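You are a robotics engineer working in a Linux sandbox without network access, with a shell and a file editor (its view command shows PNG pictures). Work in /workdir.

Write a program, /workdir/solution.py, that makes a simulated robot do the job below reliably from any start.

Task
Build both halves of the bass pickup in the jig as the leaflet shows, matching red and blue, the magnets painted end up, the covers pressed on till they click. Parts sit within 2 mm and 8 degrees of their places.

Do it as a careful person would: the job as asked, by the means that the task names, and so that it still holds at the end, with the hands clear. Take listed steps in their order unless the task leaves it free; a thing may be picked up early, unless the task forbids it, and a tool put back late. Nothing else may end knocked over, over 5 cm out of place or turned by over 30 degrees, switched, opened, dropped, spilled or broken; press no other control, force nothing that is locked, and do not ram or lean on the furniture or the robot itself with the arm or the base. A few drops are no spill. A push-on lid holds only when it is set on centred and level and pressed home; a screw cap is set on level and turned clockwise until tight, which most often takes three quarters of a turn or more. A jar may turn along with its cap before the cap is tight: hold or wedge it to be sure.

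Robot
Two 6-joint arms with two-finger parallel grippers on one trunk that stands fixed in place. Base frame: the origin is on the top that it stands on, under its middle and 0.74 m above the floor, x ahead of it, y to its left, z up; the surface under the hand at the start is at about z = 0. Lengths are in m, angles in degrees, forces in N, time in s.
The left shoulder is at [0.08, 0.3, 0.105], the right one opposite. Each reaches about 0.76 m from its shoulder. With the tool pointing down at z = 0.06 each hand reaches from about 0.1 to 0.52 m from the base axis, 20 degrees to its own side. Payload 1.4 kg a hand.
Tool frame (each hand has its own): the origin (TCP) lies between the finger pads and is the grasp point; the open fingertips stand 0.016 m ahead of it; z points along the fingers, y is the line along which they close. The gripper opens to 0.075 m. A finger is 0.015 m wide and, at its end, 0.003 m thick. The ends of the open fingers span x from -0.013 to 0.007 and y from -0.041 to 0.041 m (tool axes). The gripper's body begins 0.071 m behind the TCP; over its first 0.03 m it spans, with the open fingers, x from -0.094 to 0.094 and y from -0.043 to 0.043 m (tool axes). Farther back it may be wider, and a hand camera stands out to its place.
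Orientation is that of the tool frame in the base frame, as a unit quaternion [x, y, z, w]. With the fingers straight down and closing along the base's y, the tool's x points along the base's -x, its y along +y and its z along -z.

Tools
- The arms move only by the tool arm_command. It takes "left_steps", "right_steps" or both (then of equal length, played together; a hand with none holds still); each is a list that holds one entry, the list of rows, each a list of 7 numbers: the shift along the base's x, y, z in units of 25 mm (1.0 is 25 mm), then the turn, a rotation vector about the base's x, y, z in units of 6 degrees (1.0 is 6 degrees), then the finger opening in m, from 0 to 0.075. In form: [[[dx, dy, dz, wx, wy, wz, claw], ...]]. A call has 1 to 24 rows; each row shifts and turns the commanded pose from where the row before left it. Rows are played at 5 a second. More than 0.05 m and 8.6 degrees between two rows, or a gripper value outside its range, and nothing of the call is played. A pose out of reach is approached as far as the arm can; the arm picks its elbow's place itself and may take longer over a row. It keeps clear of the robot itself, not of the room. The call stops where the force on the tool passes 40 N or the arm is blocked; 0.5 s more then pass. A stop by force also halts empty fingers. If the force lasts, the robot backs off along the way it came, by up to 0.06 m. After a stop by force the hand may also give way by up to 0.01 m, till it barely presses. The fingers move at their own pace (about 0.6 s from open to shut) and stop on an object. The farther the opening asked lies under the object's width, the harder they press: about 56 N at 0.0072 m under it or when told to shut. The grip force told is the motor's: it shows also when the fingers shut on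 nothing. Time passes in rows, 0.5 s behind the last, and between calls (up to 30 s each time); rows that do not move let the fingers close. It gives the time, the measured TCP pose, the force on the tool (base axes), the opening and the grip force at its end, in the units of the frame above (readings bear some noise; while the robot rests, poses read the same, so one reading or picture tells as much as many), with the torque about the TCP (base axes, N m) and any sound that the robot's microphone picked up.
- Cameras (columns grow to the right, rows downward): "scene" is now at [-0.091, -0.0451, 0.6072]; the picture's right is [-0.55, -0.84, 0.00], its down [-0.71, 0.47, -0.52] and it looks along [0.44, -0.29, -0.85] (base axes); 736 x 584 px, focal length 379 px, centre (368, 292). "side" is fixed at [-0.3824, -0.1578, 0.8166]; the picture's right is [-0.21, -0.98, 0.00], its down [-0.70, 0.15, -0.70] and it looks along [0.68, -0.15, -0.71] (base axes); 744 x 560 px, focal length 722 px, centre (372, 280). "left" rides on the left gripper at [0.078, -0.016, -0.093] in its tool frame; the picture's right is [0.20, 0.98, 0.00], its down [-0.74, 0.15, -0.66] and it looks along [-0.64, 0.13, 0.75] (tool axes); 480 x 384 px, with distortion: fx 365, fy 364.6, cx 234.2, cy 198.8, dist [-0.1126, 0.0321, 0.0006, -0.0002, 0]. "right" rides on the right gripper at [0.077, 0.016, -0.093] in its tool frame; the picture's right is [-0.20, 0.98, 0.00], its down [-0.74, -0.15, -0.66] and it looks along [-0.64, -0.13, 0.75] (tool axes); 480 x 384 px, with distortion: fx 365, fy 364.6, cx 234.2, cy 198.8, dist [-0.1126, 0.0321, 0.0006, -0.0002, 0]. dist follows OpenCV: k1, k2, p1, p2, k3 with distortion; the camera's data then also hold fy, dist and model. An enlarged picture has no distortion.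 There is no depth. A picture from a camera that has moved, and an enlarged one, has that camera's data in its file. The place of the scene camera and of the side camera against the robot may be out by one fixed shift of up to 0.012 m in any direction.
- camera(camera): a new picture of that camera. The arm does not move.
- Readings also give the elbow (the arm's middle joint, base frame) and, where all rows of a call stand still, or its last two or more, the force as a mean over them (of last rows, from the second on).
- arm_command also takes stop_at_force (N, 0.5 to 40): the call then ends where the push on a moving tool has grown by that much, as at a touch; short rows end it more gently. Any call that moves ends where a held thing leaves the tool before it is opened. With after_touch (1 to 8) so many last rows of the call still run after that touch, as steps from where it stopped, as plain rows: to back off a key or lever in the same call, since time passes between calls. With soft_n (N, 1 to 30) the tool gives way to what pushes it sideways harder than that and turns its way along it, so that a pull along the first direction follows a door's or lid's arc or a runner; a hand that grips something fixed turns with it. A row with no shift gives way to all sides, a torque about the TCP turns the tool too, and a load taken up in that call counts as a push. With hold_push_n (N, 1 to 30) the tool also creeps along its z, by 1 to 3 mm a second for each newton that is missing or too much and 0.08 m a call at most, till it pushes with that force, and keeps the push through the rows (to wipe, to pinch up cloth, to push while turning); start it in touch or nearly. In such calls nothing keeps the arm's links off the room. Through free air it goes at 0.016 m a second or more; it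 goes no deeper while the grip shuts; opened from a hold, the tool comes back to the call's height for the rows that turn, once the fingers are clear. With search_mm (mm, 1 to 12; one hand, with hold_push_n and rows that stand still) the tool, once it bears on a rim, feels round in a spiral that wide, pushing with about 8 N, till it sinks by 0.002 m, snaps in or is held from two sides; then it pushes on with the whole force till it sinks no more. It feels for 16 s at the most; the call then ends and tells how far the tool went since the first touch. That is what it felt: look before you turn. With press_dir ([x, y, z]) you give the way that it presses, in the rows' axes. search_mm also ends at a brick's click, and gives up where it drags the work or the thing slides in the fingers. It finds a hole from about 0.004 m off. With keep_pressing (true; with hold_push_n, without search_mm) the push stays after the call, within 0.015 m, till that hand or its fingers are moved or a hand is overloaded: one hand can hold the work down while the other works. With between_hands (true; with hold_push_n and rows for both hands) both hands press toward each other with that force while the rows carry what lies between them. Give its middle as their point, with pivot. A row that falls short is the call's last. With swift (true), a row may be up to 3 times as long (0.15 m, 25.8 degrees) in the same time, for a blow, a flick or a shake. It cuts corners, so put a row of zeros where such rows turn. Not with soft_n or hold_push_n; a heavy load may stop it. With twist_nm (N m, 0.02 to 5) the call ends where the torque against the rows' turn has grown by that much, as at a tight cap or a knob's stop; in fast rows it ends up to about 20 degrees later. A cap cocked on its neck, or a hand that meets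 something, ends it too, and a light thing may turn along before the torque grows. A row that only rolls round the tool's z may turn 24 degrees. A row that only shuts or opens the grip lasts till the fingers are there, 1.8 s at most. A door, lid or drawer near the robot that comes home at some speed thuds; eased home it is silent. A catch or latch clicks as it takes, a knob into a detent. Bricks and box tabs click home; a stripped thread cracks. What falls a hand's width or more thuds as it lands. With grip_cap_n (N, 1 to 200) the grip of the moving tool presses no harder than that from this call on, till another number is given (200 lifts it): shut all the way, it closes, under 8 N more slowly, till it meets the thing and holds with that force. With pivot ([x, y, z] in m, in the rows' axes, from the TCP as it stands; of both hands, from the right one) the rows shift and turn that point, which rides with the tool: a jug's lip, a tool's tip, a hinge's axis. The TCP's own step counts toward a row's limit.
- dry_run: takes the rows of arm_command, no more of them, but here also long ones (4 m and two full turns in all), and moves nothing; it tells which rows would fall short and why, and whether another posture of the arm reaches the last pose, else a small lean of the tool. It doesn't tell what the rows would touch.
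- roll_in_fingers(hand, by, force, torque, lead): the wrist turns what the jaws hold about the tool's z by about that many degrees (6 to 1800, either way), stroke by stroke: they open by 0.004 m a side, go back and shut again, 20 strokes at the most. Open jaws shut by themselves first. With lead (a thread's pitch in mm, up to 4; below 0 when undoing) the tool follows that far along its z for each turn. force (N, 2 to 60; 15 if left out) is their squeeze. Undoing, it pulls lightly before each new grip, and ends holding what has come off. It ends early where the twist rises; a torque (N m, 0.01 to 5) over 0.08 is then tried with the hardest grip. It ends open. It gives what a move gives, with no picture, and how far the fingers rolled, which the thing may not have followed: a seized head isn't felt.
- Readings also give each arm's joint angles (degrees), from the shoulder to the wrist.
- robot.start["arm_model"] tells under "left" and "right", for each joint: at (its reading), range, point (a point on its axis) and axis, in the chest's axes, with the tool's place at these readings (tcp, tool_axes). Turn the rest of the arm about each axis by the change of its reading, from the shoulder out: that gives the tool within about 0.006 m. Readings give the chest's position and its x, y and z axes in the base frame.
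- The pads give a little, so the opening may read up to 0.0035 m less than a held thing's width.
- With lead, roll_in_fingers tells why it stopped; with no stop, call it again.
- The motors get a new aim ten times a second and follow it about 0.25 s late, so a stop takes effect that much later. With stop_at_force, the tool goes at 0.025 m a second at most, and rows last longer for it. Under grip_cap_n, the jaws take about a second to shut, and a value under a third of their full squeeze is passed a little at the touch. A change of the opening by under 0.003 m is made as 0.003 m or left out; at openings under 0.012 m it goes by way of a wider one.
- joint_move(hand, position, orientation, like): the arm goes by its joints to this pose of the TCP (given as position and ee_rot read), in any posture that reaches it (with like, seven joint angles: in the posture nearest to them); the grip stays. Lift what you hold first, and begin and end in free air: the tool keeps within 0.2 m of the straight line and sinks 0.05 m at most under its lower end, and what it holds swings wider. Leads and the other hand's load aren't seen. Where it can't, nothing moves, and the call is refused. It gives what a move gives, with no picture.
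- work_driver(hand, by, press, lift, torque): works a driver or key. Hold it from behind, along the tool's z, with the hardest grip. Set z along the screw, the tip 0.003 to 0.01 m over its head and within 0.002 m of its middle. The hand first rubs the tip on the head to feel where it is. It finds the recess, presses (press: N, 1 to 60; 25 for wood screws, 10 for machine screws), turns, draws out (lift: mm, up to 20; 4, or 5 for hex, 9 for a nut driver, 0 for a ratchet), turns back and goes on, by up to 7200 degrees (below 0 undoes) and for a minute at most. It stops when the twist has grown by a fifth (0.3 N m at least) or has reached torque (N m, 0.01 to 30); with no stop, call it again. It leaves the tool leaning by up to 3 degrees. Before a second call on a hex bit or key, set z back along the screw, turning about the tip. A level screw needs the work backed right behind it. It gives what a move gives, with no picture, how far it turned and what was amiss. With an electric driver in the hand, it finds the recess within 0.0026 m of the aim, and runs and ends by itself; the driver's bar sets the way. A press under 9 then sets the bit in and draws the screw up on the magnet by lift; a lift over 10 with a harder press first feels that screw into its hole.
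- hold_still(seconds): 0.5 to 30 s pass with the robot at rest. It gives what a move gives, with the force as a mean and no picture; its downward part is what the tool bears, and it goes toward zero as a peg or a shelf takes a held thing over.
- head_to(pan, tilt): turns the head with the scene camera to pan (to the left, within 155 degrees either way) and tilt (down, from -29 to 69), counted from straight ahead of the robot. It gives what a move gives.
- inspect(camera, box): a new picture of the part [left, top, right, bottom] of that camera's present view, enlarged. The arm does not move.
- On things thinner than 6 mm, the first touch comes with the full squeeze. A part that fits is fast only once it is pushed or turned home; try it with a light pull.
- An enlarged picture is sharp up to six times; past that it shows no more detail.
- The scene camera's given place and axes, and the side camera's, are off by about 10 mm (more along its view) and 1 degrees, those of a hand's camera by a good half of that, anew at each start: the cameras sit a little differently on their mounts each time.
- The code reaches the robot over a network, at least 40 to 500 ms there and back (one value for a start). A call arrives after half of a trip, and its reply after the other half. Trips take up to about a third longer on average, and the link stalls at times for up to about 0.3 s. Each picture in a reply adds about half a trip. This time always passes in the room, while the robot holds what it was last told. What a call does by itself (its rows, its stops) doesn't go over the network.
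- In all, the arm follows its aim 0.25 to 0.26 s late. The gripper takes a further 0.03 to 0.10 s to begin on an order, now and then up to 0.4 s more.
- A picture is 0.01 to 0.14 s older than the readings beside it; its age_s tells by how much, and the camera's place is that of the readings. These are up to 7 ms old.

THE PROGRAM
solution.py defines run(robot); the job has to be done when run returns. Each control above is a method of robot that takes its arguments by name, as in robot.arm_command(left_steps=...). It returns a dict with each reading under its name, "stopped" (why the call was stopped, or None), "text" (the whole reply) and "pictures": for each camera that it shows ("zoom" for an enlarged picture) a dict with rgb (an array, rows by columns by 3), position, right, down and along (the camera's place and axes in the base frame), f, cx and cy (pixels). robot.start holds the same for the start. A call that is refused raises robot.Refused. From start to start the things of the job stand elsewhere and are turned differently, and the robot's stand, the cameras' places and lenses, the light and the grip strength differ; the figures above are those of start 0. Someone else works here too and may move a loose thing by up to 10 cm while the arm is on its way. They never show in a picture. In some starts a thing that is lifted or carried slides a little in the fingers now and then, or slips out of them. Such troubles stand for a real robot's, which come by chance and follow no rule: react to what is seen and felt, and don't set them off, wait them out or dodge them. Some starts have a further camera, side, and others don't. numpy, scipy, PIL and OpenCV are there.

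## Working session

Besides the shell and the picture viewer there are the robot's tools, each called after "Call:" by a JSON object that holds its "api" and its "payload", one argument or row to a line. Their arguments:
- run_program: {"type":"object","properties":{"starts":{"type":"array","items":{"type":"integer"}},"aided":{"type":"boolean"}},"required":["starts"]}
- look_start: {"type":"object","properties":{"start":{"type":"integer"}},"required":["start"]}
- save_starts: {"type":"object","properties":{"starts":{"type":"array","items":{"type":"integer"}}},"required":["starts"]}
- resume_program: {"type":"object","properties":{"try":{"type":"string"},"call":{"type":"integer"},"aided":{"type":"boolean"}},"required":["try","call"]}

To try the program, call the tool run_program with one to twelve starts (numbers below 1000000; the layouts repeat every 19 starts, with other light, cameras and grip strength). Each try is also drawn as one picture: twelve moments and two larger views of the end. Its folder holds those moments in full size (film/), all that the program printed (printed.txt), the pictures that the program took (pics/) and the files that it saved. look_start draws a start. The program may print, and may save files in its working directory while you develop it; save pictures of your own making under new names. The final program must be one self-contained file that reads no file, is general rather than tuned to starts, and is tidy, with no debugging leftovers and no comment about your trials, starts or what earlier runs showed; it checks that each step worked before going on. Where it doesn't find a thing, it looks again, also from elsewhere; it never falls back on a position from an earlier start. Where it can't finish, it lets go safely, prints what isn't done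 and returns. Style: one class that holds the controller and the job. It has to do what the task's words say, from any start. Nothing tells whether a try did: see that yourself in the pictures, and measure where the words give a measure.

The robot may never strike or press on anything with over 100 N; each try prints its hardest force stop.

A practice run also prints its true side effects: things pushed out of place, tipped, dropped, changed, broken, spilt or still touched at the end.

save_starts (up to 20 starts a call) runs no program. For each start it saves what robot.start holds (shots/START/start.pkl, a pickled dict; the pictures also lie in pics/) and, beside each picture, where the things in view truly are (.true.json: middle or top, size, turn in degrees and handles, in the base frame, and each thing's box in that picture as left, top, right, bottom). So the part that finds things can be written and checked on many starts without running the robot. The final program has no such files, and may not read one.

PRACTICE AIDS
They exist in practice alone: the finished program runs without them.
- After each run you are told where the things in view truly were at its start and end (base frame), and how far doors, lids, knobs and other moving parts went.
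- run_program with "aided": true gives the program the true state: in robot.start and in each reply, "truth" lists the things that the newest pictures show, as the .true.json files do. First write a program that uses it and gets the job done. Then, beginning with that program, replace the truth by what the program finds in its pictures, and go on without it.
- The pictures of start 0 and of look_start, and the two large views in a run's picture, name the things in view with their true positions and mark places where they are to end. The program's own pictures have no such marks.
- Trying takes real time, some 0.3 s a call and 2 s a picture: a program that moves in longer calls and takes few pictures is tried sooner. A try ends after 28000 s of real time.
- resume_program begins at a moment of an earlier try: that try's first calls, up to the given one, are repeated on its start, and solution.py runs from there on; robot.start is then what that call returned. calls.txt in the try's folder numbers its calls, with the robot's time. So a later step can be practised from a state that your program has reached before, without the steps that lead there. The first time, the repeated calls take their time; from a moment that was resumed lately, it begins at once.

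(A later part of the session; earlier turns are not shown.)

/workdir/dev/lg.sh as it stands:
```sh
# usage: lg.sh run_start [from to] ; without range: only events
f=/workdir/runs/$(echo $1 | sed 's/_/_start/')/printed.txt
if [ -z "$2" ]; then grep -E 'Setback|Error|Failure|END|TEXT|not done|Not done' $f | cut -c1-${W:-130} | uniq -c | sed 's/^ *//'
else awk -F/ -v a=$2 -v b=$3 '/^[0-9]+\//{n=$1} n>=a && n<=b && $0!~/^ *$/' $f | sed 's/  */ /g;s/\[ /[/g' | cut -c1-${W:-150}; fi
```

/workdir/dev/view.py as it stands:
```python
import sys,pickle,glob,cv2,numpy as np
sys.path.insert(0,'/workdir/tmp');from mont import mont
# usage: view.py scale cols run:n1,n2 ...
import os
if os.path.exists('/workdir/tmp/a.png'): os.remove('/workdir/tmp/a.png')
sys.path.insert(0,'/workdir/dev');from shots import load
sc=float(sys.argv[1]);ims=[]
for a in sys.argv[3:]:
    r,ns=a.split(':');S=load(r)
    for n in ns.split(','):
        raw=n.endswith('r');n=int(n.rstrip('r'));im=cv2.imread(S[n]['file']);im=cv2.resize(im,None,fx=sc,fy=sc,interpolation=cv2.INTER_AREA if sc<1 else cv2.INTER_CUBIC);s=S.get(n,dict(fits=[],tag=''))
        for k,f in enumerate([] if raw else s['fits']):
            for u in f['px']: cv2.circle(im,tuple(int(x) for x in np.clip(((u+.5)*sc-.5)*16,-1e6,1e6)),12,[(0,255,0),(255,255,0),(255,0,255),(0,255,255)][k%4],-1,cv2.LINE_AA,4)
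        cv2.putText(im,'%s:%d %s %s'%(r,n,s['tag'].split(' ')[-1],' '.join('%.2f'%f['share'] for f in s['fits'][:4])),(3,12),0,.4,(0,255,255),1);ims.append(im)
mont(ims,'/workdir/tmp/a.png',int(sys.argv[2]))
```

Call:
{"api": "run_program", "payload": {
  "starts": [115,123,127,129,931,933,936],
  "aided": true
}}

```text
start 115: the program ran to its end; ended at 953 s after 684 calls; force stops 0; side effects: none; picture: runs/018_start115/film.png
truly, at the start (base frame, m): base plate middle [0.217, 0.123, 0.004], turned -44.0 degrees; red coil middle [0.249, -0.009, 0.007], turned 46.0 degrees; red magnet middle [0.149, 0.067, 0.009], turned -138.0 degrees; red magnet middle [0.19, 0.002, 0.009], turned 83.0 degrees; red magnet middle [0.306, -0.048, 0.009], turned -127.0 degrees; red magnet middle [0.437, -0.12, 0.009], turned -111.0 degrees; base plate middle [0.351, -0.012, 0.004], turned 42.0 degrees; blue coil middle [0.723, -0.222, 0.007], turned -165.0 degrees; blue magnet middle [0.451, -0.157, 0.009], turned -50.0 degrees; blue magnet middle [0.471, -0.39, 0.015], turned -19.0 degrees; blue magnet middle [0.503, -0.401, 0.015], turned -19.0 degrees; blue magnet middle [0.601, -0.345, 0.009], turned 167.0 degrees; pickup cover middle [0.194, -0.209, 0.006], turned -98.0 degrees; pickup cover middle [0.546, -0.274, 0.006], turned 105.0 degrees; magnet holder middle [0.487, -0.396, 0.006], turned -19.0 degrees; pickup leaflet middle [0.565, 0.063, 0.133], turned -47.0 degrees
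truly, at the end (base frame, m): base plate middle [0.391, -0.199, 0.022], turned 135.0 degrees; red coil middle [0.323, -0.131, 0.028], turned -45.0 degrees; red magnet middle [0.335, -0.143, 0.03], turned -179.0 degrees; red magnet middle [0.327, -0.135, 0.03], turned 30.0 degrees; red magnet middle [0.31, -0.119, 0.03], turned -179.0 degrees; red magnet middle [0.319, -0.127, 0.03], turned 25.0 degrees; base plate middle [0.323, -0.131, 0.022], turned -45.0 degrees; blue coil middle [0.391, -0.199, 0.028], turned 135.0 degrees; blue magnet middle [0.378, -0.187, 0.03], turned -90.0 degrees; blue magnet middle [0.387, -0.195, 0.03], turned 120.0 degrees; blue magnet middle [0.395, -0.203, 0.03], turned 121.0 degrees; blue magnet middle [0.403, -0.211, 0.03], turned 120.0 degrees; pickup cover middle [0.323, -0.131, 0.032], turned 134.0 degrees; pickup cover middle [0.391, -0.199, 0.032], turned -45.0 degrees; magnet holder middle [0.487, -0.395, 0.006], turned -19.0 degrees

start 123: the program ran to its end; ended at 983 s after 597 calls; force stops 0; side effects: none; picture: runs/018_start123/film.png
truly, at the start (base frame, m): base plate middle [0.343, 0.091, 0.004], turned 150.0 degrees; red coil middle [0.474, 0.229, 0.007], turned 39.0 degrees; red magnet middle [0.499, 0.319, 0.009], turned -69.0 degrees; red magnet middle [0.566, 0.345, 0.009], turned 80.0 degrees; red magnet middle [0.429, 0.373, 0.015], turned -136.0 degrees; red magnet middle [0.257, 0.387, 0.009], turned -151.0 degrees; base plate middle [0.236, 0.059, 0.004], turned -127.0 degrees; blue coil middle [0.437, 0.138, 0.007], turned -160.0 degrees; blue magnet middle [0.23, 0.239, 0.009], turned -154.0 degrees; blue magnet middle [0.239, 0.053, 0.012], turned 98.0 degrees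; blue magnet middle [0.108, 0.188, 0.015], turned -119.0 degrees; blue magnet middle [0.05, 0.085, 0.009], turned 170.0 degrees; pickup cover middle [0.293, 0.486, 0.006], turned -147.0 degrees; pickup cover middle [0.263, -0.013, 0.006], turned -175.0 degrees; magnet holder middle [0.441, 0.385, 0.006], turned -136.0 degrees; pickup leaflet middle [0.554, 0.029, 0.133], turned -132.0 degrees
truly, at the end (base frame, m): base plate middle [0.363, 0.241, 0.022], turned -135.0 degrees; red coil middle [0.363, 0.241, 0.028], turned 45.0 degrees; red magnet middle [0.367, 0.245, 0.03], turned -28.0 degrees; red magnet middle [0.35, 0.229, 0.03], turned 120.0 degrees; red magnet middle [0.375, 0.253, 0.03], turned 87.0 degrees; red magnet middle [0.358, 0.237, 0.03], turned -106.0 degrees; base plate middle [0.295, 0.174, 0.022], turned 45.0 degrees; blue coil middle [0.295, 0.174, 0.028], turned -135.0 degrees; blue magnet middle [0.307, 0.186, 0.03], turned 60.0 degrees; blue magnet middle [0.291, 0.17, 0.03], turned 149.0 degrees; blue magnet middle [0.299, 0.178, 0.03], turned 94.0 degrees; blue magnet middle [0.282, 0.162, 0.03], turned -149.0 degrees; pickup cover middle [0.363, 0.241, 0.032], turned -135.0 degrees; pickup cover middle [0.295, 0.174, 0.032], turned -135.0 degrees; magnet holder middle [0.116, 0.201, 0.006], turned -119.0 degrees; magnet holder middle [0.441, 0.385, 0.006], turned -136.0 degrees

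start 127: the program ran to its end; ended at 1139 s after 686 calls; force stops 0; side effects: none; picture: runs/018_start127/film.png
truly, at the start (base frame, m): base plate middle [0.257, 0.151, 0.004], turned 158.0 degrees; red coil middle [0.012, -0.119, 0.007], turned 172.0 degrees; red magnet middle [-0.019, 0.095, 0.009], turned 39.0 degrees; red magnet middle [0.18, 0.238, 0.009], turned -37.0 degrees; red magnet middle [0.134, -0.093, 0.009], turned 60.0 degrees; red magnet middle [0.101, -0.107, 0.009], turned -130.0 degrees; base plate middle [0.606, -0.301, 0.004], turned 59.0 degrees; blue coil middle [0.422, -0.052, 0.007], turned -57.0 degrees; blue magnet middle [0.232, -0.217, 0.009], turned 4.0 degrees; blue magnet middle [0.352, -0.284, 0.015], turned -31.0 degrees; blue magnet middle [0.485, -0.228, 0.009], turned -129.0 degrees; blue magnet middle [0.483, -0.347, 0.009], turned -36.0 degrees; pickup cover middle [0.345, -0.018, 0.006], turned -115.0 degrees; pickup cover middle [0.44, -0.154, 0.006], turned 150.0 degrees; magnet holder middle [0.367, -0.292, 0.006], turned -31.0 degrees; pickup leaflet middle [0.568, 0.018, 0.133], turned -46.0 degrees
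truly, at the end (base frame, m): base plate middle [0.253, -0.061, 0.022], turned -45.0 degrees; red coil middle [0.253, -0.06, 0.028], turned -46.0 degrees; red magnet middle [0.265, -0.073, 0.03], turned -9.0 degrees; red magnet middle [0.257, -0.064, 0.03], turned 91.0 degrees; red magnet middle [0.24, -0.048, 0.03], turned 26.0 degrees; red magnet middle [0.249, -0.056, 0.03], turned 179.0 degrees; base plate middle [0.321, -0.129, 0.022], turned -45.0 degrees; blue coil middle [0.32, -0.129, 0.028], turned -45.0 degrees; blue magnet middle [0.308, -0.117, 0.03], turned -37.0 degrees; blue magnet middle [0.316, -0.125, 0.03], turned -75.0 degrees; blue magnet middle [0.324, -0.133, 0.03], turned 0.0 degrees; blue magnet middle [0.332, -0.141, 0.03], turned 101.0 degrees; pickup cover middle [0.253, -0.061, 0.032], turned 134.0 degrees; pickup cover middle [0.321, -0.129, 0.032], turned 135.0 degrees; magnet holder middle [0.367, -0.291, 0.006], turned -32.0 degrees

start 129: the program ran to its end; ended at 1566 s after 899 calls; force stops 0; side effects: none; picture: runs/018_start129/film.png
truly, at the start (base frame, m): base plate middle [0.43, -0.002, 0.004], turned 179.0 degrees; red coil middle [0.116, 0.055, 0.007], turned -173.0 degrees; red magnet middle [0.339, 0.431, 0.009], turned 79.0 degrees; red magnet middle [0.315, 0.345, 0.009], turned 68.0 degrees; red magnet middle [0.171, 0.275, 0.009], turned 54.0 degrees; red magnet middle [0.422, 0.094, 0.009], turned -175.0 degrees; base plate middle [0.366, -0.229, 0.004], turned -54.0 degrees; blue coil middle [0.116, -0.13, 0.007], turned 60.0 degrees; blue magnet middle [0.358, 0.029, 0.009], turned 124.0 degrees; blue magnet middle [0.164, -0.09, 0.009], turned -49.0 degrees; blue magnet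 middle [0.249, -0.177, 0.015], turned -95.0 degrees; blue magnet middle [0.175, -0.126, 0.009], turned 157.0 degrees; pickup cover middle [0.33, 0.231, 0.006], turned -65.0 degrees; pickup cover middle [0.424, -0.081, 0.006], turned 135.0 degrees; magnet holder middle [0.242, 0.295, 0.006], turned -90.0 degrees; magnet holder middle [0.25, -0.16, 0.006], turned -95.0 degrees
truly, at the end (base frame, m): base plate middle [0.151, 0.025, 0.004], turned 110.0 degrees; red coil middle [0.151, 0.025, 0.01], turned 110.0 degrees; red magnet middle [0.157, 0.009, 0.012], turned 5.0 degrees; red magnet middle [0.153, 0.02, 0.012], turned -1.0 degrees; red magnet middle [0.149, 0.031, 0.012], turned -16.0 degrees; red magnet middle [0.145, 0.041, 0.012], turned -67.0 degrees; base plate middle [0.286, 0.032, 0.022], turned 90.0 degrees; blue coil middle [0.287, 0.033, 0.028], turned 90.0 degrees; blue magnet middle [0.287, 0.05, 0.03], turned 27.0 degrees; blue magnet middle [0.287, 0.039, 0.03], turned -137.0 degrees; blue magnet middle [0.287, 0.016, 0.03], turned 169.0 degrees; blue magnet middle [0.287, 0.028, 0.03], turned 74.0 degrees; pickup cover middle [0.151, 0.025, 0.014], turned -70.0 degrees; pickup cover middle [0.424, -0.081, 0.006], turned 135.0 degrees; magnet holder middle [0.242, 0.295, 0.006], turned -90.0 degrees; magnet holder middle [0.25, -0.16, 0.006], turned -95.0 degrees

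start 931: the program ran to its end; ended at 4802 s after 1962 calls; force stops 0; side effects: none; picture: runs/018_start931/film.png
truly, at the start (base frame, m): base plate middle [0.421, -0.049, 0.004], turned 35.0 degrees; red coil middle [0.226, -0.214, 0.007], turned -162.0 degrees; red magnet middle [0.162, -0.035, 0.009], turned 161.0 degrees; red magnet middle [0.101, -0.073, 0.015], turned -45.0 degrees; red magnet middle [0.192, -0.154, 0.009], turned -77.0 degrees; red magnet middle [0.231, -0.085, 0.009], turned 158.0 degrees; base plate middle [0.436, -0.515, 0.004], turned 118.0 degrees; blue coil middle [0.463, -0.119, 0.007], turned -75.0 degrees; blue magnet middle [0.481, -0.275, 0.009], turned -99.0 degrees; blue magnet middle [0.348, -0.292, 0.009], turned -130.0 degrees; blue magnet middle [0.621, -0.275, 0.009], turned 18.0 degrees; blue magnet middle [0.564, -0.418, 0.009], turned -43.0 degrees; pickup cover middle [0.298, -0.003, 0.006], turned -119.0 degrees; pickup cover middle [0.567, -0.178, 0.006], turned 9.0 degrees; magnet holder middle [0.479, -0.349, 0.006], turned -45.0 degrees; pickup leaflet middle [0.571, 0.041, 0.133], turned -44.0 degrees
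truly, at the end (base frame, m): base plate middle [0.323, -0.132, 0.022], turned -45.0 degrees; red coil middle [0.323, -0.131, 0.028], turned 135.0 degrees; red magnet middle [0.318, -0.127, 0.03], turned -60.0 degrees; red magnet middle [0.335, -0.143, 0.03], turned -90.0 degrees; red magnet middle [0.31, -0.119, 0.03], turned -119.0 degrees; red magnet middle [0.327, -0.136, 0.03], turned 60.0 degrees; base plate middle [0.392, -0.2, 0.022], turned 135.0 degrees; blue coil middle [0.392, -0.2, 0.028], turned -45.0 degrees; blue magnet middle [0.379, -0.188, 0.03], turned -150.0 degrees; blue magnet middle [0.443, 0.02, 0.004], turned -86.0 degrees; blue magnet middle [0.388, -0.195, 0.03], turned 149.0 degrees; blue magnet middle [0.396, -0.204, 0.03], turned -86.0 degrees; pickup cover middle [0.298, -0.003, 0.006], turned -119.0 degrees; pickup cover middle [0.567, -0.178, 0.006], turned 9.0 degrees; magnet holder middle [0.479, -0.349, 0.006], turned -45.0 degrees; magnet holder middle [0.113, -0.085, 0.006], turned -45.0 degrees

start 933: the program ran to its end; ended at 2182 s after 903 calls; force stops 0; side effects: none; picture: runs/018_start933/film.png
truly, at the start (base frame, m): base plate middle [0.236, -0.354, 0.004], turned 60.0 degrees; red coil middle [0.41, -0.23, 0.007], turned -46.0 degrees; red magnet middle [0.105, -0.032, 0.009], turned -127.0 degrees; red magnet middle [0.191, 0.045, 0.009], turned -122.0 degrees; red magnet middle [0.221, -0.13, 0.009], turned -176.0 degrees; red magnet middle [0.335, -0.098, 0.009], turned 123.0 degrees; base plate middle [0.363, -0.434, 0.004], turned 86.0 degrees; blue coil middle [0.523, -0.532, 0.007], turned -123.0 degrees; blue magnet middle [0.397, -0.271, 0.009], turned -13.0 degrees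; blue magnet middle [0.421, -0.363, 0.015], turned -22.0 degrees; blue magnet middle [0.547, -0.423, 0.009], turned 99.0 degrees; blue magnet middle [0.597, -0.485, 0.009], turned -87.0 degrees; pickup cover middle [0.171, -0.069, 0.006], turned -3.0 degrees; pickup cover middle [0.483, -0.286, 0.006], turned 32.0 degrees; pickup leaflet middle [0.477, -0.042, 0.133], turned -45.0 degrees; magnet holder middle [0.436, -0.369, 0.006], turned -22.0 degrees
truly, at the end (base frame, m): base plate middle [0.253, -0.202, 0.022], turned -45.0 degrees; red coil middle [0.252, -0.202, 0.028], turned -45.0 degrees; red magnet middle [0.158, -0.138, 0.004], turned -133.0 degrees; base plate middle [0.321, -0.27, 0.022], turned 135.0 degrees; blue coil middle [0.32, -0.27, 0.028], turned -45.0 degrees; blue magnet middle [0.397, -0.271, 0.009], turned -13.0 degrees; blue magnet middle [0.421, -0.363, 0.015], turned -22.0 degrees; blue magnet middle [0.547, -0.423, 0.009], turned 99.0 degrees; blue magnet middle [0.597, -0.485, 0.009], turned -87.0 degrees; pickup cover middle [0.17, -0.067, 0.006], turned -1.0 degrees; pickup cover middle [0.483, -0.286, 0.006], turned 32.0 degrees; magnet holder middle [0.436, -0.369, 0.006], turned -22.0 degrees; magnet holder middle [0.104, -0.115, 0.006], turned -45.0 degrees; pickup leaflet middle [0.543, -0.095, 0.133], turned -50.0 degrees

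start 936: the program ran to its end; ended at 2252 s after 1127 calls; force stops 0; side effects: none; picture: runs/018_start936/film.png
truly, at the start (base frame, m): base plate middle [0.307, -0.011, 0.004], turned 131.0 degrees; red coil middle [0.273, 0.243, 0.007], turned 87.0 degrees; red magnet middle [0.431, 0.386, 0.009], turned -127.0 degrees; red magnet middle [0.509, 0.249, 0.009], turned -152.0 degrees; red magnet middle [0.463, 0.221, 0.009], turned -73.0 degrees; red magnet middle [0.255, 0.059, 0.009], turned 151.0 degrees; base plate middle [0.214, 0.176, 0.004], turned 2.0 degrees; blue coil middle [0.102, 0.114, 0.007], turned 78.0 degrees; blue magnet middle [0.26, 0.019, 0.009], turned -21.0 degrees; blue magnet middle [0.162, -0.05, 0.015], turned -119.0 degrees; blue magnet middle [0.146, -0.08, 0.015], turned -119.0 degrees; blue magnet middle [0.049, 0.069, 0.009], turned 54.0 degrees; pickup cover middle [0.433, 0.116, 0.006], turned -177.0 degrees; pickup cover middle [0.24, -0.129, 0.006], turned -58.0 degrees; magnet holder middle [0.45, 0.32, 0.006], turned -135.0 degrees; magnet holder middle [0.154, -0.065, 0.006], turned -119.0 degrees
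truly, at the end (base frame, m): base plate middle [0.296, 0.104, 0.022], turned -135.0 degrees; red coil middle [0.363, 0.172, 0.028], turned -135.0 degrees; red magnet middle [0.35, 0.16, 0.03], turned -89.0 degrees; red magnet middle [0.358, 0.168, 0.03], turned 60.0 degrees; red magnet middle [0.375, 0.184, 0.03], turned 120.0 degrees; red magnet middle [0.367, 0.176, 0.03], turned -1.0 degrees; base plate middle [0.363, 0.171, 0.022], turned 45.0 degrees; blue coil middle [0.296, 0.104, 0.028], turned -134.0 degrees; blue magnet middle [0.308, 0.116, 0.03], turned -90.0 degrees; blue magnet middle [0.3, 0.108, 0.03], turned -90.0 degrees; blue magnet middle [0.292, 0.1, 0.03], turned 107.0 degrees; blue magnet middle [0.284, 0.092, 0.03], turned -81.0 degrees; pickup cover middle [0.363, 0.171, 0.032], turned -135.0 degrees; pickup cover middle [0.296, 0.104, 0.032], turned 46.0 degrees; magnet holder middle [0.45, 0.32, 0.006], turned -135.0 degrees; magnet holder middle [0.154, -0.065, 0.006], turned -120.0 degrees
```

```bash
cd /workdir; for s in 115 123 127 129 931 933 936; do echo == $s; W=100 sh dev/lg.sh 018_$s; done
```

```text
== 115
1 504/690 TEXT heard: snap
1 557/765 TEXT heard: snap
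3 Setback: the cover is not in its place
1 684/953 END built 14 real 1536 cpu 160
== 123
1 551/900 TEXT heard: snap
1 593/972 TEXT heard: snap
1 597/983 END built 14 real 1401 cpu 95
== 127
1 638/1060 TEXT heard: snap
1 682/1128 TEXT heard: snap
1 686/1139 END built 14 real 1627 cpu 99
== 129
1 489/735 TEXT heard: snap
1 Setback: the cover is not in its place
1 Setback: the cover would not go in
2 Setback: the left arm fell short of its goal
1 Setback: the magnet is not where it was
1 Setback: the cover would not go in
3 Setback: the left arm fell short of its goal
1 Setback: the magnet is not where it was
1 Setback: the fallen magnet is out of the hands' reach
1 Not done, because there were too many setbacks. Still to go in: 1 cover(s).
1 899/1566 END built 13 real 3116 cpu 441
== 931
5 Setback: TEST drop
1 Setback: the magnet would not go in
1 Setback: the magnet is not where it was
3 Setback: the fallen magnet is out of the hands' reach
3 Setback: the magnet is not where it was
1 1947/4769 TEXT right hand out of reach, approached as far as the arm can: row 8 (row 8: the arm woul
1 Setback: the right arm could not follow
1 1951/4775 TEXT right hand out of reach, approached as far as the arm can: row 7 (row 7: the arm woul
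1 Setback: the right arm could not follow
1 Setback: the magnet is not where it was
1 Not done, because there were too many setbacks. Still to go in: 1 magnet(s), 2 cover(s).
1 1962/4802 END built 11 real 8185 cpu 2924
== 933
1 Setback: the plate is not in its place
2 Setback: TEST drop
1 Setback: the fallen magnet is not where it was
1 Setback: TEST drop
1 Setback: the magnet is out of the hands' reach
1 Setback: the fallen magnet is not where it was
1 Setback: the fallen magnet is out of the hands' reach
1 493/935 TEXT the left forearm leant on something, up to 5 N
1 496/949 TEXT the left forearm leant on something, up to 7 N
1 Setback: the fallen magnet is not where it was
1 Setback: the fallen magnet is out of the hands' reach
1 653/1422 TEXT the left forearm leant on something, up to 5 N
1 Setback: the fallen magnet is out of the hands' reach
1 Setback: the magnet is not where it was
1 Setback: the fallen magnet is out of the hands' reach
1 817/1880 TEXT the left forearm leant on something, up to 6 N
1 820/1892 TEXT the left forearm leant on something, up to 6 N
1 Setback: the magnet is out of the hands' reach
1 Setback: the fallen magnet is not where it was
1 Setback: the magnet is out of the hands' reach
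1 Not done, because there were too many setbacks. Still to go in: 5 magnet(s), 2 cover(s).
1 903/2182 END built 7 real 3501 cpu 1191
== 936
2 Setback: TEST drop
1 Setback: the fingers missed the fallen magnet
3 Setback: TEST drop
1 1066/2145 TEXT heard: snap
1 Setback: the cover is not in its place
1 1122/2238 TEXT heard: snap
1 1127/2252 END built 14 real 3279 cpu 559
```

```bash
cd /workdir && for s in 115 123 127 129 936; do echo == $s; awk '/INSTALL cover/{f=1} f&&/CHECK|snap|Setback/' runs/018_start$s/printed.txt | sed 's/  */ /g' | cut -c1-120 | head -12; done; grep -B3 -A3 'plate is not' runs/018_start933/printed.txt | sed 's/  */ /g' | cut -c1-130
```

```text
== 115
493/675 CHECK 0.69 1.00 0.85 [-0.8 0.2 1.2 0.7 -0.1 0. ] [ 1. 0.5 0. 0. 0. -0.5] true [323, -131, 27, 27] 134.0 0
504/690 TEXT heard: snap
507/694 CHECK 0.68 0.67 0.79 [-0.1 -0. 1.1 -1.5 -1.3 0. ] [0. 0. 0. 0. 0. 0.] true [323, -131, 26, 26] 134.0 0
542/744 CHECK 0.88 1.00 1.00 [-0.7 0.1 1. -0.2 -0.5 0.1] [ 0.8 -0.9 0. 0. 0. -0.4] true [391, -199, 27, 27] -45.0 0
557/765 TEXT heard: snap
560/769 CHECK 0.88 0.95 0.71 [-2. 0.1 2.5 0.2 0.5 -0. ] None true [391, -199, 26, 26] -45.0 0
Setback: the cover is not in its place
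565/774 CHECK 0.88 0.96 0.79 [-2.5 -0. 3.4 -1.7 1.3 -0.2] None true [391, -199, 26, 26] -45.0 0
612/847 CHECK 0.90 0.74 0.94 [-0.6 0.3 1.4 -0.2 2.9 -0.7] None true [391, -199, 26, 28] -44.0 4
Setback: the cover is not in its place
617/851 CHECK 0.87 0.77 0.96 [-0.7 0.3 1.5 -0.4 3.1 -0.8] None true [391, -199, 26, 28] -44.0 4
677/942 CHECK 0.81 0.95 0.70 [ 0.1 0.1 0.4 0.9 -3.7 0.4] None true [391, -199, 26, 26] -45.0 0
== 123
538/878 CHECK 0.83 0.86 1.00 [ 1.2 0.2 1.5 0.1 0.1 -0. ] [-0.2 0.4 0. 0. 0. -0.2] true [363, 242, 27, 27] -135.0 0
551/900 TEXT heard: snap
554/905 CHECK 0.88 1.00 1.00 [-0.1 0. -0.2 0.2 0.4 -0.1] [ 0.7 0.8 0. 0. 0. -0.3] true [363, 241, 26, 26] -135.0 0
582/952 CHECK 0.84 0.98 1.00 [ 1.2 0.1 1.5 0.4 -0. -0.1] [-0.6 0.1 0. 0. 0. -0.1] true [295, 174, 27, 27] -135.0 0
593/972 TEXT heard: snap
596/977 CHECK 0.85 1.00 1.00 [ 0. 0.1 0.1 0.4 -0. -0. ] [ 0.2 0.5 0. 0. 0. -0.1] true [295, 174, 26, 26] -135.0 0
== 127
627/1041 CHECK 0.72 1.00 0.92 [-0.5 0.1 0.7 -0. -0.2 0.1] [ 0.5 -0.7 0. 0. 0. -0.2] true [252, -60, 27, 27] 134.0 0
638/1060 TEXT heard: snap
641/1064 CHECK 0.66 1.00 0.89 [-0.2 -0.2 0.2 -0.8 0.6 0.2] [ 0.3 -0.3 0. 0. 0. -0.2] true [253, -61, 26, 26] 134.0 0
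672/1111 CHECK 0.90 1.00 0.91 [-0.8 0.2 1.5 -0.1 -0.2 -0.1] [0.8 0.1 0. 0. 0. 0.1] true [320, -129, 27, 27] 135.0 0
682/1128 TEXT heard: snap
685/1133 CHECK 0.89 0.97 0.90 [ 0.2 -0.2 -0.6 -0.3 -0.8 0.2] [0.3 0.7 0. 0. 0. 0. ] true [321, -129, 26, 26] 135.0 0
== 129
478/719 CHECK 0.96 1.00 0.89 [-0.8 -0.2 1.1 0.2 -0.1 -0.1] [ 0.8 -0.3 0. 0. 0. 0.3] true [286, 129, 27, 27] -90.0 0
489/735 TEXT heard: snap
492/739 CHECK 0.94 1.00 0.73 [-1.3 -0.3 1. -0.8 -2.1 -0.2] None true [286, 128, 26, 26] -90.0 0
Setback: the cover is not in its place
497/744 CHECK 0.99 1.00 1.00 [-0.1 0.1 -0. 0.4 0.1 0. ] [ 0.3 -0.6 0. 0. 0. 0.3] true [286, 128, 26, 26] -90.0 0
498/744 CHECK 0.99 1.00 0.96 [-0.1 0.1 -0.1 0.3 -0.1 -0. ] [ 0.3 -0.6 0. 0. 0. 0.3] true [286, 128, 26, 26] -90.0 0
Setback: the cover would not go in
Setback: the left arm fell short of its goal
Setback: the left arm fell short of its goal
668/1050 CHECK 0.91 0.49 0.47 [-0.8 -0.6 7.4 0. -1.8 -0.1] None true [149, 26, 8, 8] -71.0 0
Setback: the magnet is not where it was
Setback: the cover would not go in
== 936
1055/2127 CHECK 0.95 1.00 0.99 [ 1.2 0.3 1.9 -0.5 -0.5 0.1] [ 0.4 -1.3 0. 0. 0. 0.1] true [363, 172, 27, 27] -135.0 0
1066/2145 TEXT heard: snap
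1069/2149 CHECK 0.86 0.95 0.70 [ 0. 0.5 0.2 2.4 0.1 -0.7] [ 1.3 -0.7 0. 0. 0. 0.1] true [363, 171, 26, 26] -135.0 0
1107/2209 CHECK 0.82 0.78 0.88 [ 1.1 0.5 2.1 0. -0.6 0.1] None true [296, 104, 27, 27] 46.0 0
Setback: the cover is not in its place
1113/2223 CHECK 0.83 0.84 0.96 [-0.3 -0.2 1.3 0.3 -0.4 -0.3] [-0.6 0.1 0. 0. 0. 0.6] true [296, 104, 27, 27] 46.0 0
1122/2238 TEXT heard: snap
1125/2243 CHECK 0.93 1.00 0.81 [-0.8 -0.2 1. -0.1 -1.5 -0.2] [-0.8 0.1 0. 0. 0. 0.2] true [296, 104, 26, 26] 46.0 0
78/116 m 0.82 0.81 [-0.1 0.1 5.3 0.5 0.9 0.3] F [0.5 0. 0.4] true [321, -270, 24, 24] 135.0 1
82/122 m 0.76 0.86 [ 0.6 0.3 0.3 -0.4 0.4 0.4] F [0.3 0.7 3.2] true [321, -270, 18, 19] 135.0 2
85/126 CHECK 0.91 0.80 0.84 [-1.9 0.4 1.5 1.7 -4.2 0.6] None true [321, -270, 18, 18] 135.0 0
Setback: the plate is not in its place
90/132 CHECK 0.91 0.75 0.80 [-0.1 0. 0. 0.1 -0.8 0.1] [-0.4 -0.2 0. 0. 0. -0.1] true [321, -270, 18, 18] 135.0 0
90/132 INSTALL coil red
92/136 hover coil [ 402.3 -214.7 0. ] right direct tilt 10 open 46 cost 6 q [11. 18. 93. 63. 98. 57.]
```

```bash
cd /workdir && python3 dev/view.py 1 3 018_115:507,560,612 018_936:1107 018_933:85 018_129:492
```

```text
(no output)
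```

View /workdir/tmp/a.png

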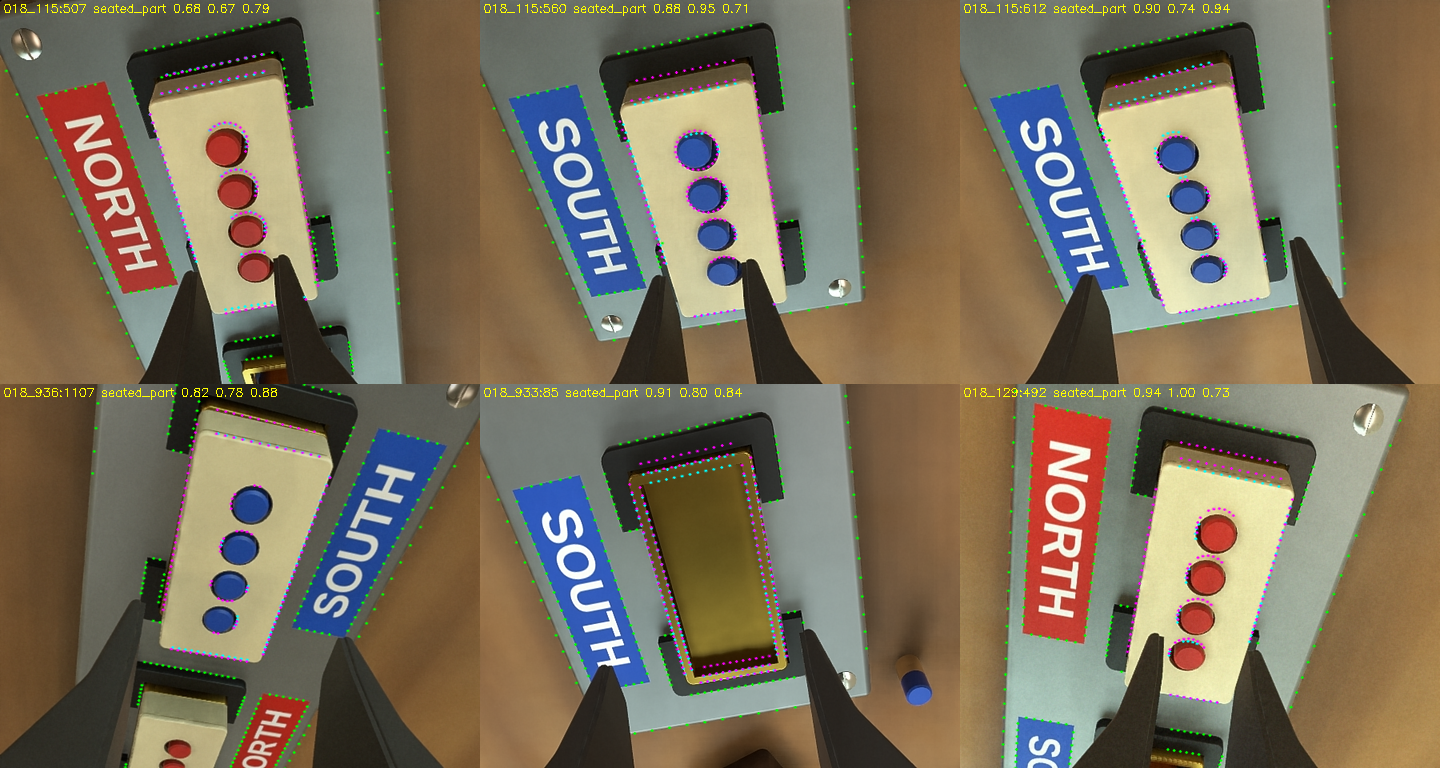

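```bash
cd /workdir && cat > dev/ev.sh <<'E'
# condensed log without measurements
sh /workdir/dev/lg.sh $1 $2 $3 | grep -v -E '^[0-9/]* (off|m|hold|press|cal) ' | sed 's/^[0-9/]* DRY \([a-z]*\).*(row [0-9]*: \([^;]*\);.*/DRY \1/;s/ open [0-9]*//;s/ q \[.*//;s/\. / /g;s/\.\]/]/g' | uniq -c | sed 's/^ *1 //;s/^ *//'
E
sh dev/ev.sh 018_933 140 530
```

```text
140/215 SEARCH
159/221 found bcoi(459,-474,0|1.8)
162/263 hover coil [458.5 -473.6 0 ] right direct tilt 0 cost 0
164/263 reloc 0.98 [-0.8 -0 -1.8 0 0 0.1] coi z -1.8 true [464, -491, 0, 0] -97.0 0
167/268 reloc 1.00 [0.7 1.1 -0.2 0 0 0.1] coi z -2.0 true [464, -491, 0, 0] -97.0 0
185/296 CHECK 0.90 0.96 1.00 [0.8 -0.2 -1.2 0.1 -0.8 0.1] [-0.4 0.1 0 0 0 -0.2] true [320, -270, 21, 21] -45.0 0
185/296 INSTALL magnet red
188/308 hover magnet [210.8 -117.1 0 ] right direct tilt 0 cost 0
190/308 reloc 0.90 [1.4 -1.4 0.8 0 0 -0 ] mag z 0.8 true [221, -130, 0, -1] -176.0 0
193/317 reloc 0.93 [-1.1 -0.6 0.1 0 0 0 ] mag z 0.9 true [221, -130, 0, -1] -176.0 0
Setback: TEST drop
205/339 SEARCH
225/348 found rfal(263,-94,-1|1.5)
227/388 hover fallen magnet [262.6 -94 -0.6] right RELAY tilt 0 cost 60
229/388 reloc 0.92 [1 -0.1 -0.6 0 0 0.5] fal z -2.2 true [273, -108, -1, -6] 140.0 90
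232/398 reloc 0.86 [-2.2 0.8 2.9 0 0 0.4] fal z 0.7 true [273, -108, -1, -6] 140.0 90
234/402 touch 1 steps -1.1 F [0.2 1.3 6.5] lean 0 
244/421 touch 1 steps -1.7 F [0 1.1 3.7] lean 2 load 0.5
246/426 put down [259.5 -59.3 0 ]
267/467 hover fallen magnet [259.5 -59.3 0 ] left RELAY tilt 41 cost 0
268/467 found rfal(272,-78,-2|1.3)
269/467 reloc 0.35 0.36 [0 -0 0 0 0 0] fal z 0.0 true [271, -80, 0, -6] -132.0 90
Setback: the fallen magnet is not where it was
276/490 hover magnet [325.1 -83.2 0 ] right direct tilt 0 cost 0
278/490 reloc 0.94 [0.8 1.6 1.6 0 0 -0 ] mag z 1.6 true [335, -98, 0, -1] 123.0 0
281/509 reloc 0.97 [-2.3 -0.6 -0.6 0 0 -0 ] mag z 1.0 true [335, -98, 0, -1] 123.0 0
302/542 CHECK 0.99 1.00 [-0 0.1 0 0 0 -0.1] true [240, -189, 21, 20] -102.0 0
302/542 INSTALL magnet red
304/547 hover magnet [92.9 -20.5 0 ] right direct tilt 0 cost 0
305/547 found rfal(248,-54,0|1.0)
306/547 reloc 0.88 [-1.4 -1.4 2.9 0 0 -0 ] mag z 2.9 true [105, -32, 0, -1] -127.0 0
309/553 reloc 0.93 [-0.2 -0.2 1.3 0 0 0 ] mag z 4.2 true [105, -32, 0, -1] -127.0 0
Setback: TEST drop
321/576 SEARCH
340/582 found rmag(140,-121,0|1.4)
Setback: the magnet is out of the hands' reach
343/626 hover magnet [177.7 58.1 0 ] right direct tilt 0 cost 0
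345/626 reloc 0.93 [2.3 -0.9 3.8 0 0 -0 ] mag z 3.8 true [191, 45, 0, -1] -122.0 0
348/630 reloc 0.93 [-0.4 -1.1 0.8 0 0 0 ] mag z 4.7 true [191, 45, 0, -1] -122.0 0
365/655 CHECK 1.00 1.00 [0 -0.2 0 0 0 0.1] true [248, -198, 21, 20] -166.0 0
365/655 INSTALL magnet red
368/664 hover fallen magnet [272 -77.5 -2.1] right RELAY tilt 41 cost 0
370/664 reloc 0.99 [4.7 -0.1 2.8 0 0 -1.1] fal z 0.8 true [271, -80, 0, -6] -132.0 90
373/669 reloc 0.89 [0.8 0.7 1.1 0 0 0.1] fal z 1.9 true [271, -80, 0, -6] -132.0 90
375/673 touch 1 steps -0.4 F [-0.5 -0.9 4.1] lean 41 
386/704 touch 2 steps -3.2 F [0.8 -1.5 5.1] lean 44 load 4.2
388/708 put down [301.4 -79.7 0 ]
391/719 hover magnet [301.4 -79.7 0 ] right direct tilt 0 cost 0
393/719 reloc 0.88 [-1.3 0 0.1 0 0 -0 ] mag z 0.1 true [316, -94, 0, -1] -122.0 0
396/726 reloc 0.92 [0.9 1.3 0.2 0 0 -0 ] mag z 0.3 true [316, -94, 0, -1] -122.0 0
419/762 CHECK 0.81 0.98 [0 0 0 0 0 -0] true [257, -206, 21, 20] 63.0 0
419/762 INSTALL magnet red
421/766 hover fallen magnet [248 -53.5 0.1] right RELAY tilt 41 cost 0
422/766 found rfal(148,-125,1|1.0)
423/766 reloc 0.00 0.00 [0 0 0 0 0 -0] fal z 0.1 true [158, -138, -2, -6] -133.0 90
Setback: the fallen magnet is not where it was
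Setback: the fallen magnet is out of the hands' reach
428/784 SEARCH
448/792 found rmag(140,-121,0|0.4)
493/935 TEXT the left forearm leant on something, up to 5 N
494/935 found _cov(177,-51,0|1.3) rfal(164,-119,1|0.9)
496/949 TEXT the left forearm leant on something, up to 7 N
497/949 found _pla(63,-179,19|1.2) _pla(210,-187,5|1.2)
509/985 found _pla(341,-225,29|1.5)
7 DRY left
```

```bash
cd /workdir && sh dev/ev.sh 018_931 60 1000 | grep -v -E 'reloc 0.[89].* mag |reloc.* (coi|pla) |CHECK|hover (coil|plate)|SEARCH' | head -70;  python3 dev/view.py 0.8 4 018_933:422r,494r,269,268r
```

```text
Setback: TEST drop
99/130 found _pla(447,-275,0|1.4)
133/209 INSTALL coil red
186/299 INSTALL coil blue
220/346 INSTALL magnet red
222/353 hover magnet [228.2 -90.7 0 ] right direct tilt 0 cost 0
223/353 found _cov(363,-229,18|1.2) _pla(448,-324,0|1.2)
Setback: TEST drop
260/398 found rfal(299,-54,0|1.4)
262/438 hover magnet [189.1 -157.4 0 ] right direct tilt 0 cost 0
289/482 INSTALL magnet red
291/488 hover magnet [158.1 -41.1 0 ] right direct tilt 0 cost 0
Setback: TEST drop
327/560 hover fallen magnet [301.9 -48.6 -0.9] right RELAY tilt 10.0 cost 81
328/560 found _pla(415,-184,18|1.2)
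329/560 reloc 0.91 [0.6 -2 -0.3 0 0 3.9] fal z -2.8 true [302, -49, -1, -6] 129.0 90
332/593 reloc 0.93 [-0.7 2.3 0.9 0 0 0.5] fal z -2.0 true [302, -49, -1, -6] 129.0 90
339/605 touch 1 steps 0.0 F [-1 -3.1 5.8] lean 10 
347/617 found rfal(182,-28,1|1.6)
351/632 touch 2 steps -3.7 F [-1.4 -1.5 7 ] lean 9 load 1.0
353/636 put down [218.7 -61 0 ]
355/642 hover fallen magnet [182 -27.8 0.9] right RELAY tilt 0 cost 60
357/642 reloc 0.78 [-1.8 0.3 3.2 0 0 0.6] fal z 0.6 true [184, -27, 0, -6] 58.0 90
360/647 reloc 0.85 [-1.6 -0.1 3.2 0 0 -0.1] fal z 3.7 true [184, -27, 0, -6] 58.0 90
364/654 touch 1 steps -1.1 F [-0.4 -0.3 5.8] lean 0 
374/674 touch 1 steps -1.1 F [0.4 -0.2 5.1] lean 2 load 0.5
376/678 put down [160.3 -19.5 0 ]
379/688 hover fallen magnet [160.3 -19.5 0 ] right RELAY tilt 41 cost 0
381/688 reloc 0.91 [2 -0.1 1.3 0 0 0.3] fal z 1.2 true [164, -18, -1, -6] -110.0 90
384/693 reloc 0.94 [-0.6 -0.3 0.3 0 0 0.3] fal z 1.5 true [164, -18, -1, -6] -110.0 90
387/699 touch 1 steps -0.2 F [-0.7 -1.2 3.4] lean 41 
401/726 touch 1 steps -0.1 F [-2.4 -0.5 6.5] lean 44 load 5.7
403/730 put down [199.5 21.6 0 ]
406/741 hover magnet [199.5 21.6 0 ] right direct tilt 0 cost 0
407/741 found _pla(292,-5,5|1.2)
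436/787 INSTALL magnet red
438/792 hover fallen magnet [220.5 -62.8 -2.4] right RELAY tilt 41 cost 0
440/792 reloc 0.99 [4.2 -0.2 2.4 0 0 -0.9] fal z 0.4 true [221, -59, -1, -6] -125.0 90
443/797 reloc 0.91 [0.6 0.4 0.7 0 0 0.4] fal z 1.1 true [221, -59, -1, -6] -125.0 90
445/801 touch 1 steps -0.0 F [0 -0.4 6.1] lean 41 
460/831 touch 1 steps 0.1 F [-1.2 -0.3 8.5] lean 44 load 4.6
462/836 put down [220.2 -60.3 0 ]
465/846 hover magnet [220.2 -60.3 0 ] right direct tilt 0 cost 0
495/914 INSTALL magnet red
498/924 hover magnet [95.6 -74.7 6 ] right direct tilt 0 cost 0
522/955 INSTALL magnet blue
525/964 hover magnet [346.3 -297.7 0 ] right direct tilt 0 cost 0
Setback: TEST drop
563/1038 hover magnet [479.2 -282.5 0 ] right direct tilt 0 cost 0
564/1038 found _pla(558,-200,21|1.2)
596/1092 INSTALL magnet blue
598/1098 hover magnet [618.8 -278.2 0 ] right RELAY tilt 27 cost 16
Setback: TEST drop
638/1137 found bfal(551,-340,-0|1.6)
640/1177 hover fallen magnet [551.1 -340.3 -0.5] right RELAY tilt 41 cost 0
642/1177 reloc 0.89 [1.4 -0.5 0.4 0 0 -0.2] fal z -0.9 true [552, -336, -1, -6] 129.0 90
645/1182 reloc 0.90 [0.5 -0.2 0.8 0 0 -0.2] fal z -0.0 true [552, -336, -1, -6] 129.0 90
647/1186 touch 1 steps -0.1 F [-1.6 0 4.6] lean 41 
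657/1208 touch 1 steps -0.0 F [-1.6 -0.8 5.3] lean 44 load 5.9
659/1213 put down [359.6 -340.5 0 ]
662/1224 hover magnet [359.6 -340.5 0 ] right direct tilt 0 cost 0
687/1269 INSTALL magnet blue
689/1275 hover magnet [561.5 -422 0 ] right direct tilt 18 cost 11
Setback: the magnet would not go in
810/1433 touch 1 steps -0.1 F [-0.5 0.9 4.1] lean 18 load 0.4
812/1437 put down [358.5 -340.9 0 ]
836/1487 hover magnet [358.5 -340.9 0 ] right direct tilt 0 cost 0
858/1527 INSTALL magnet blue
901/1603 found bmag(435,13,0|1.3)
904/1645 hover magnet [435.2 12.9 0 ] right direct tilt 10 cost 11
```

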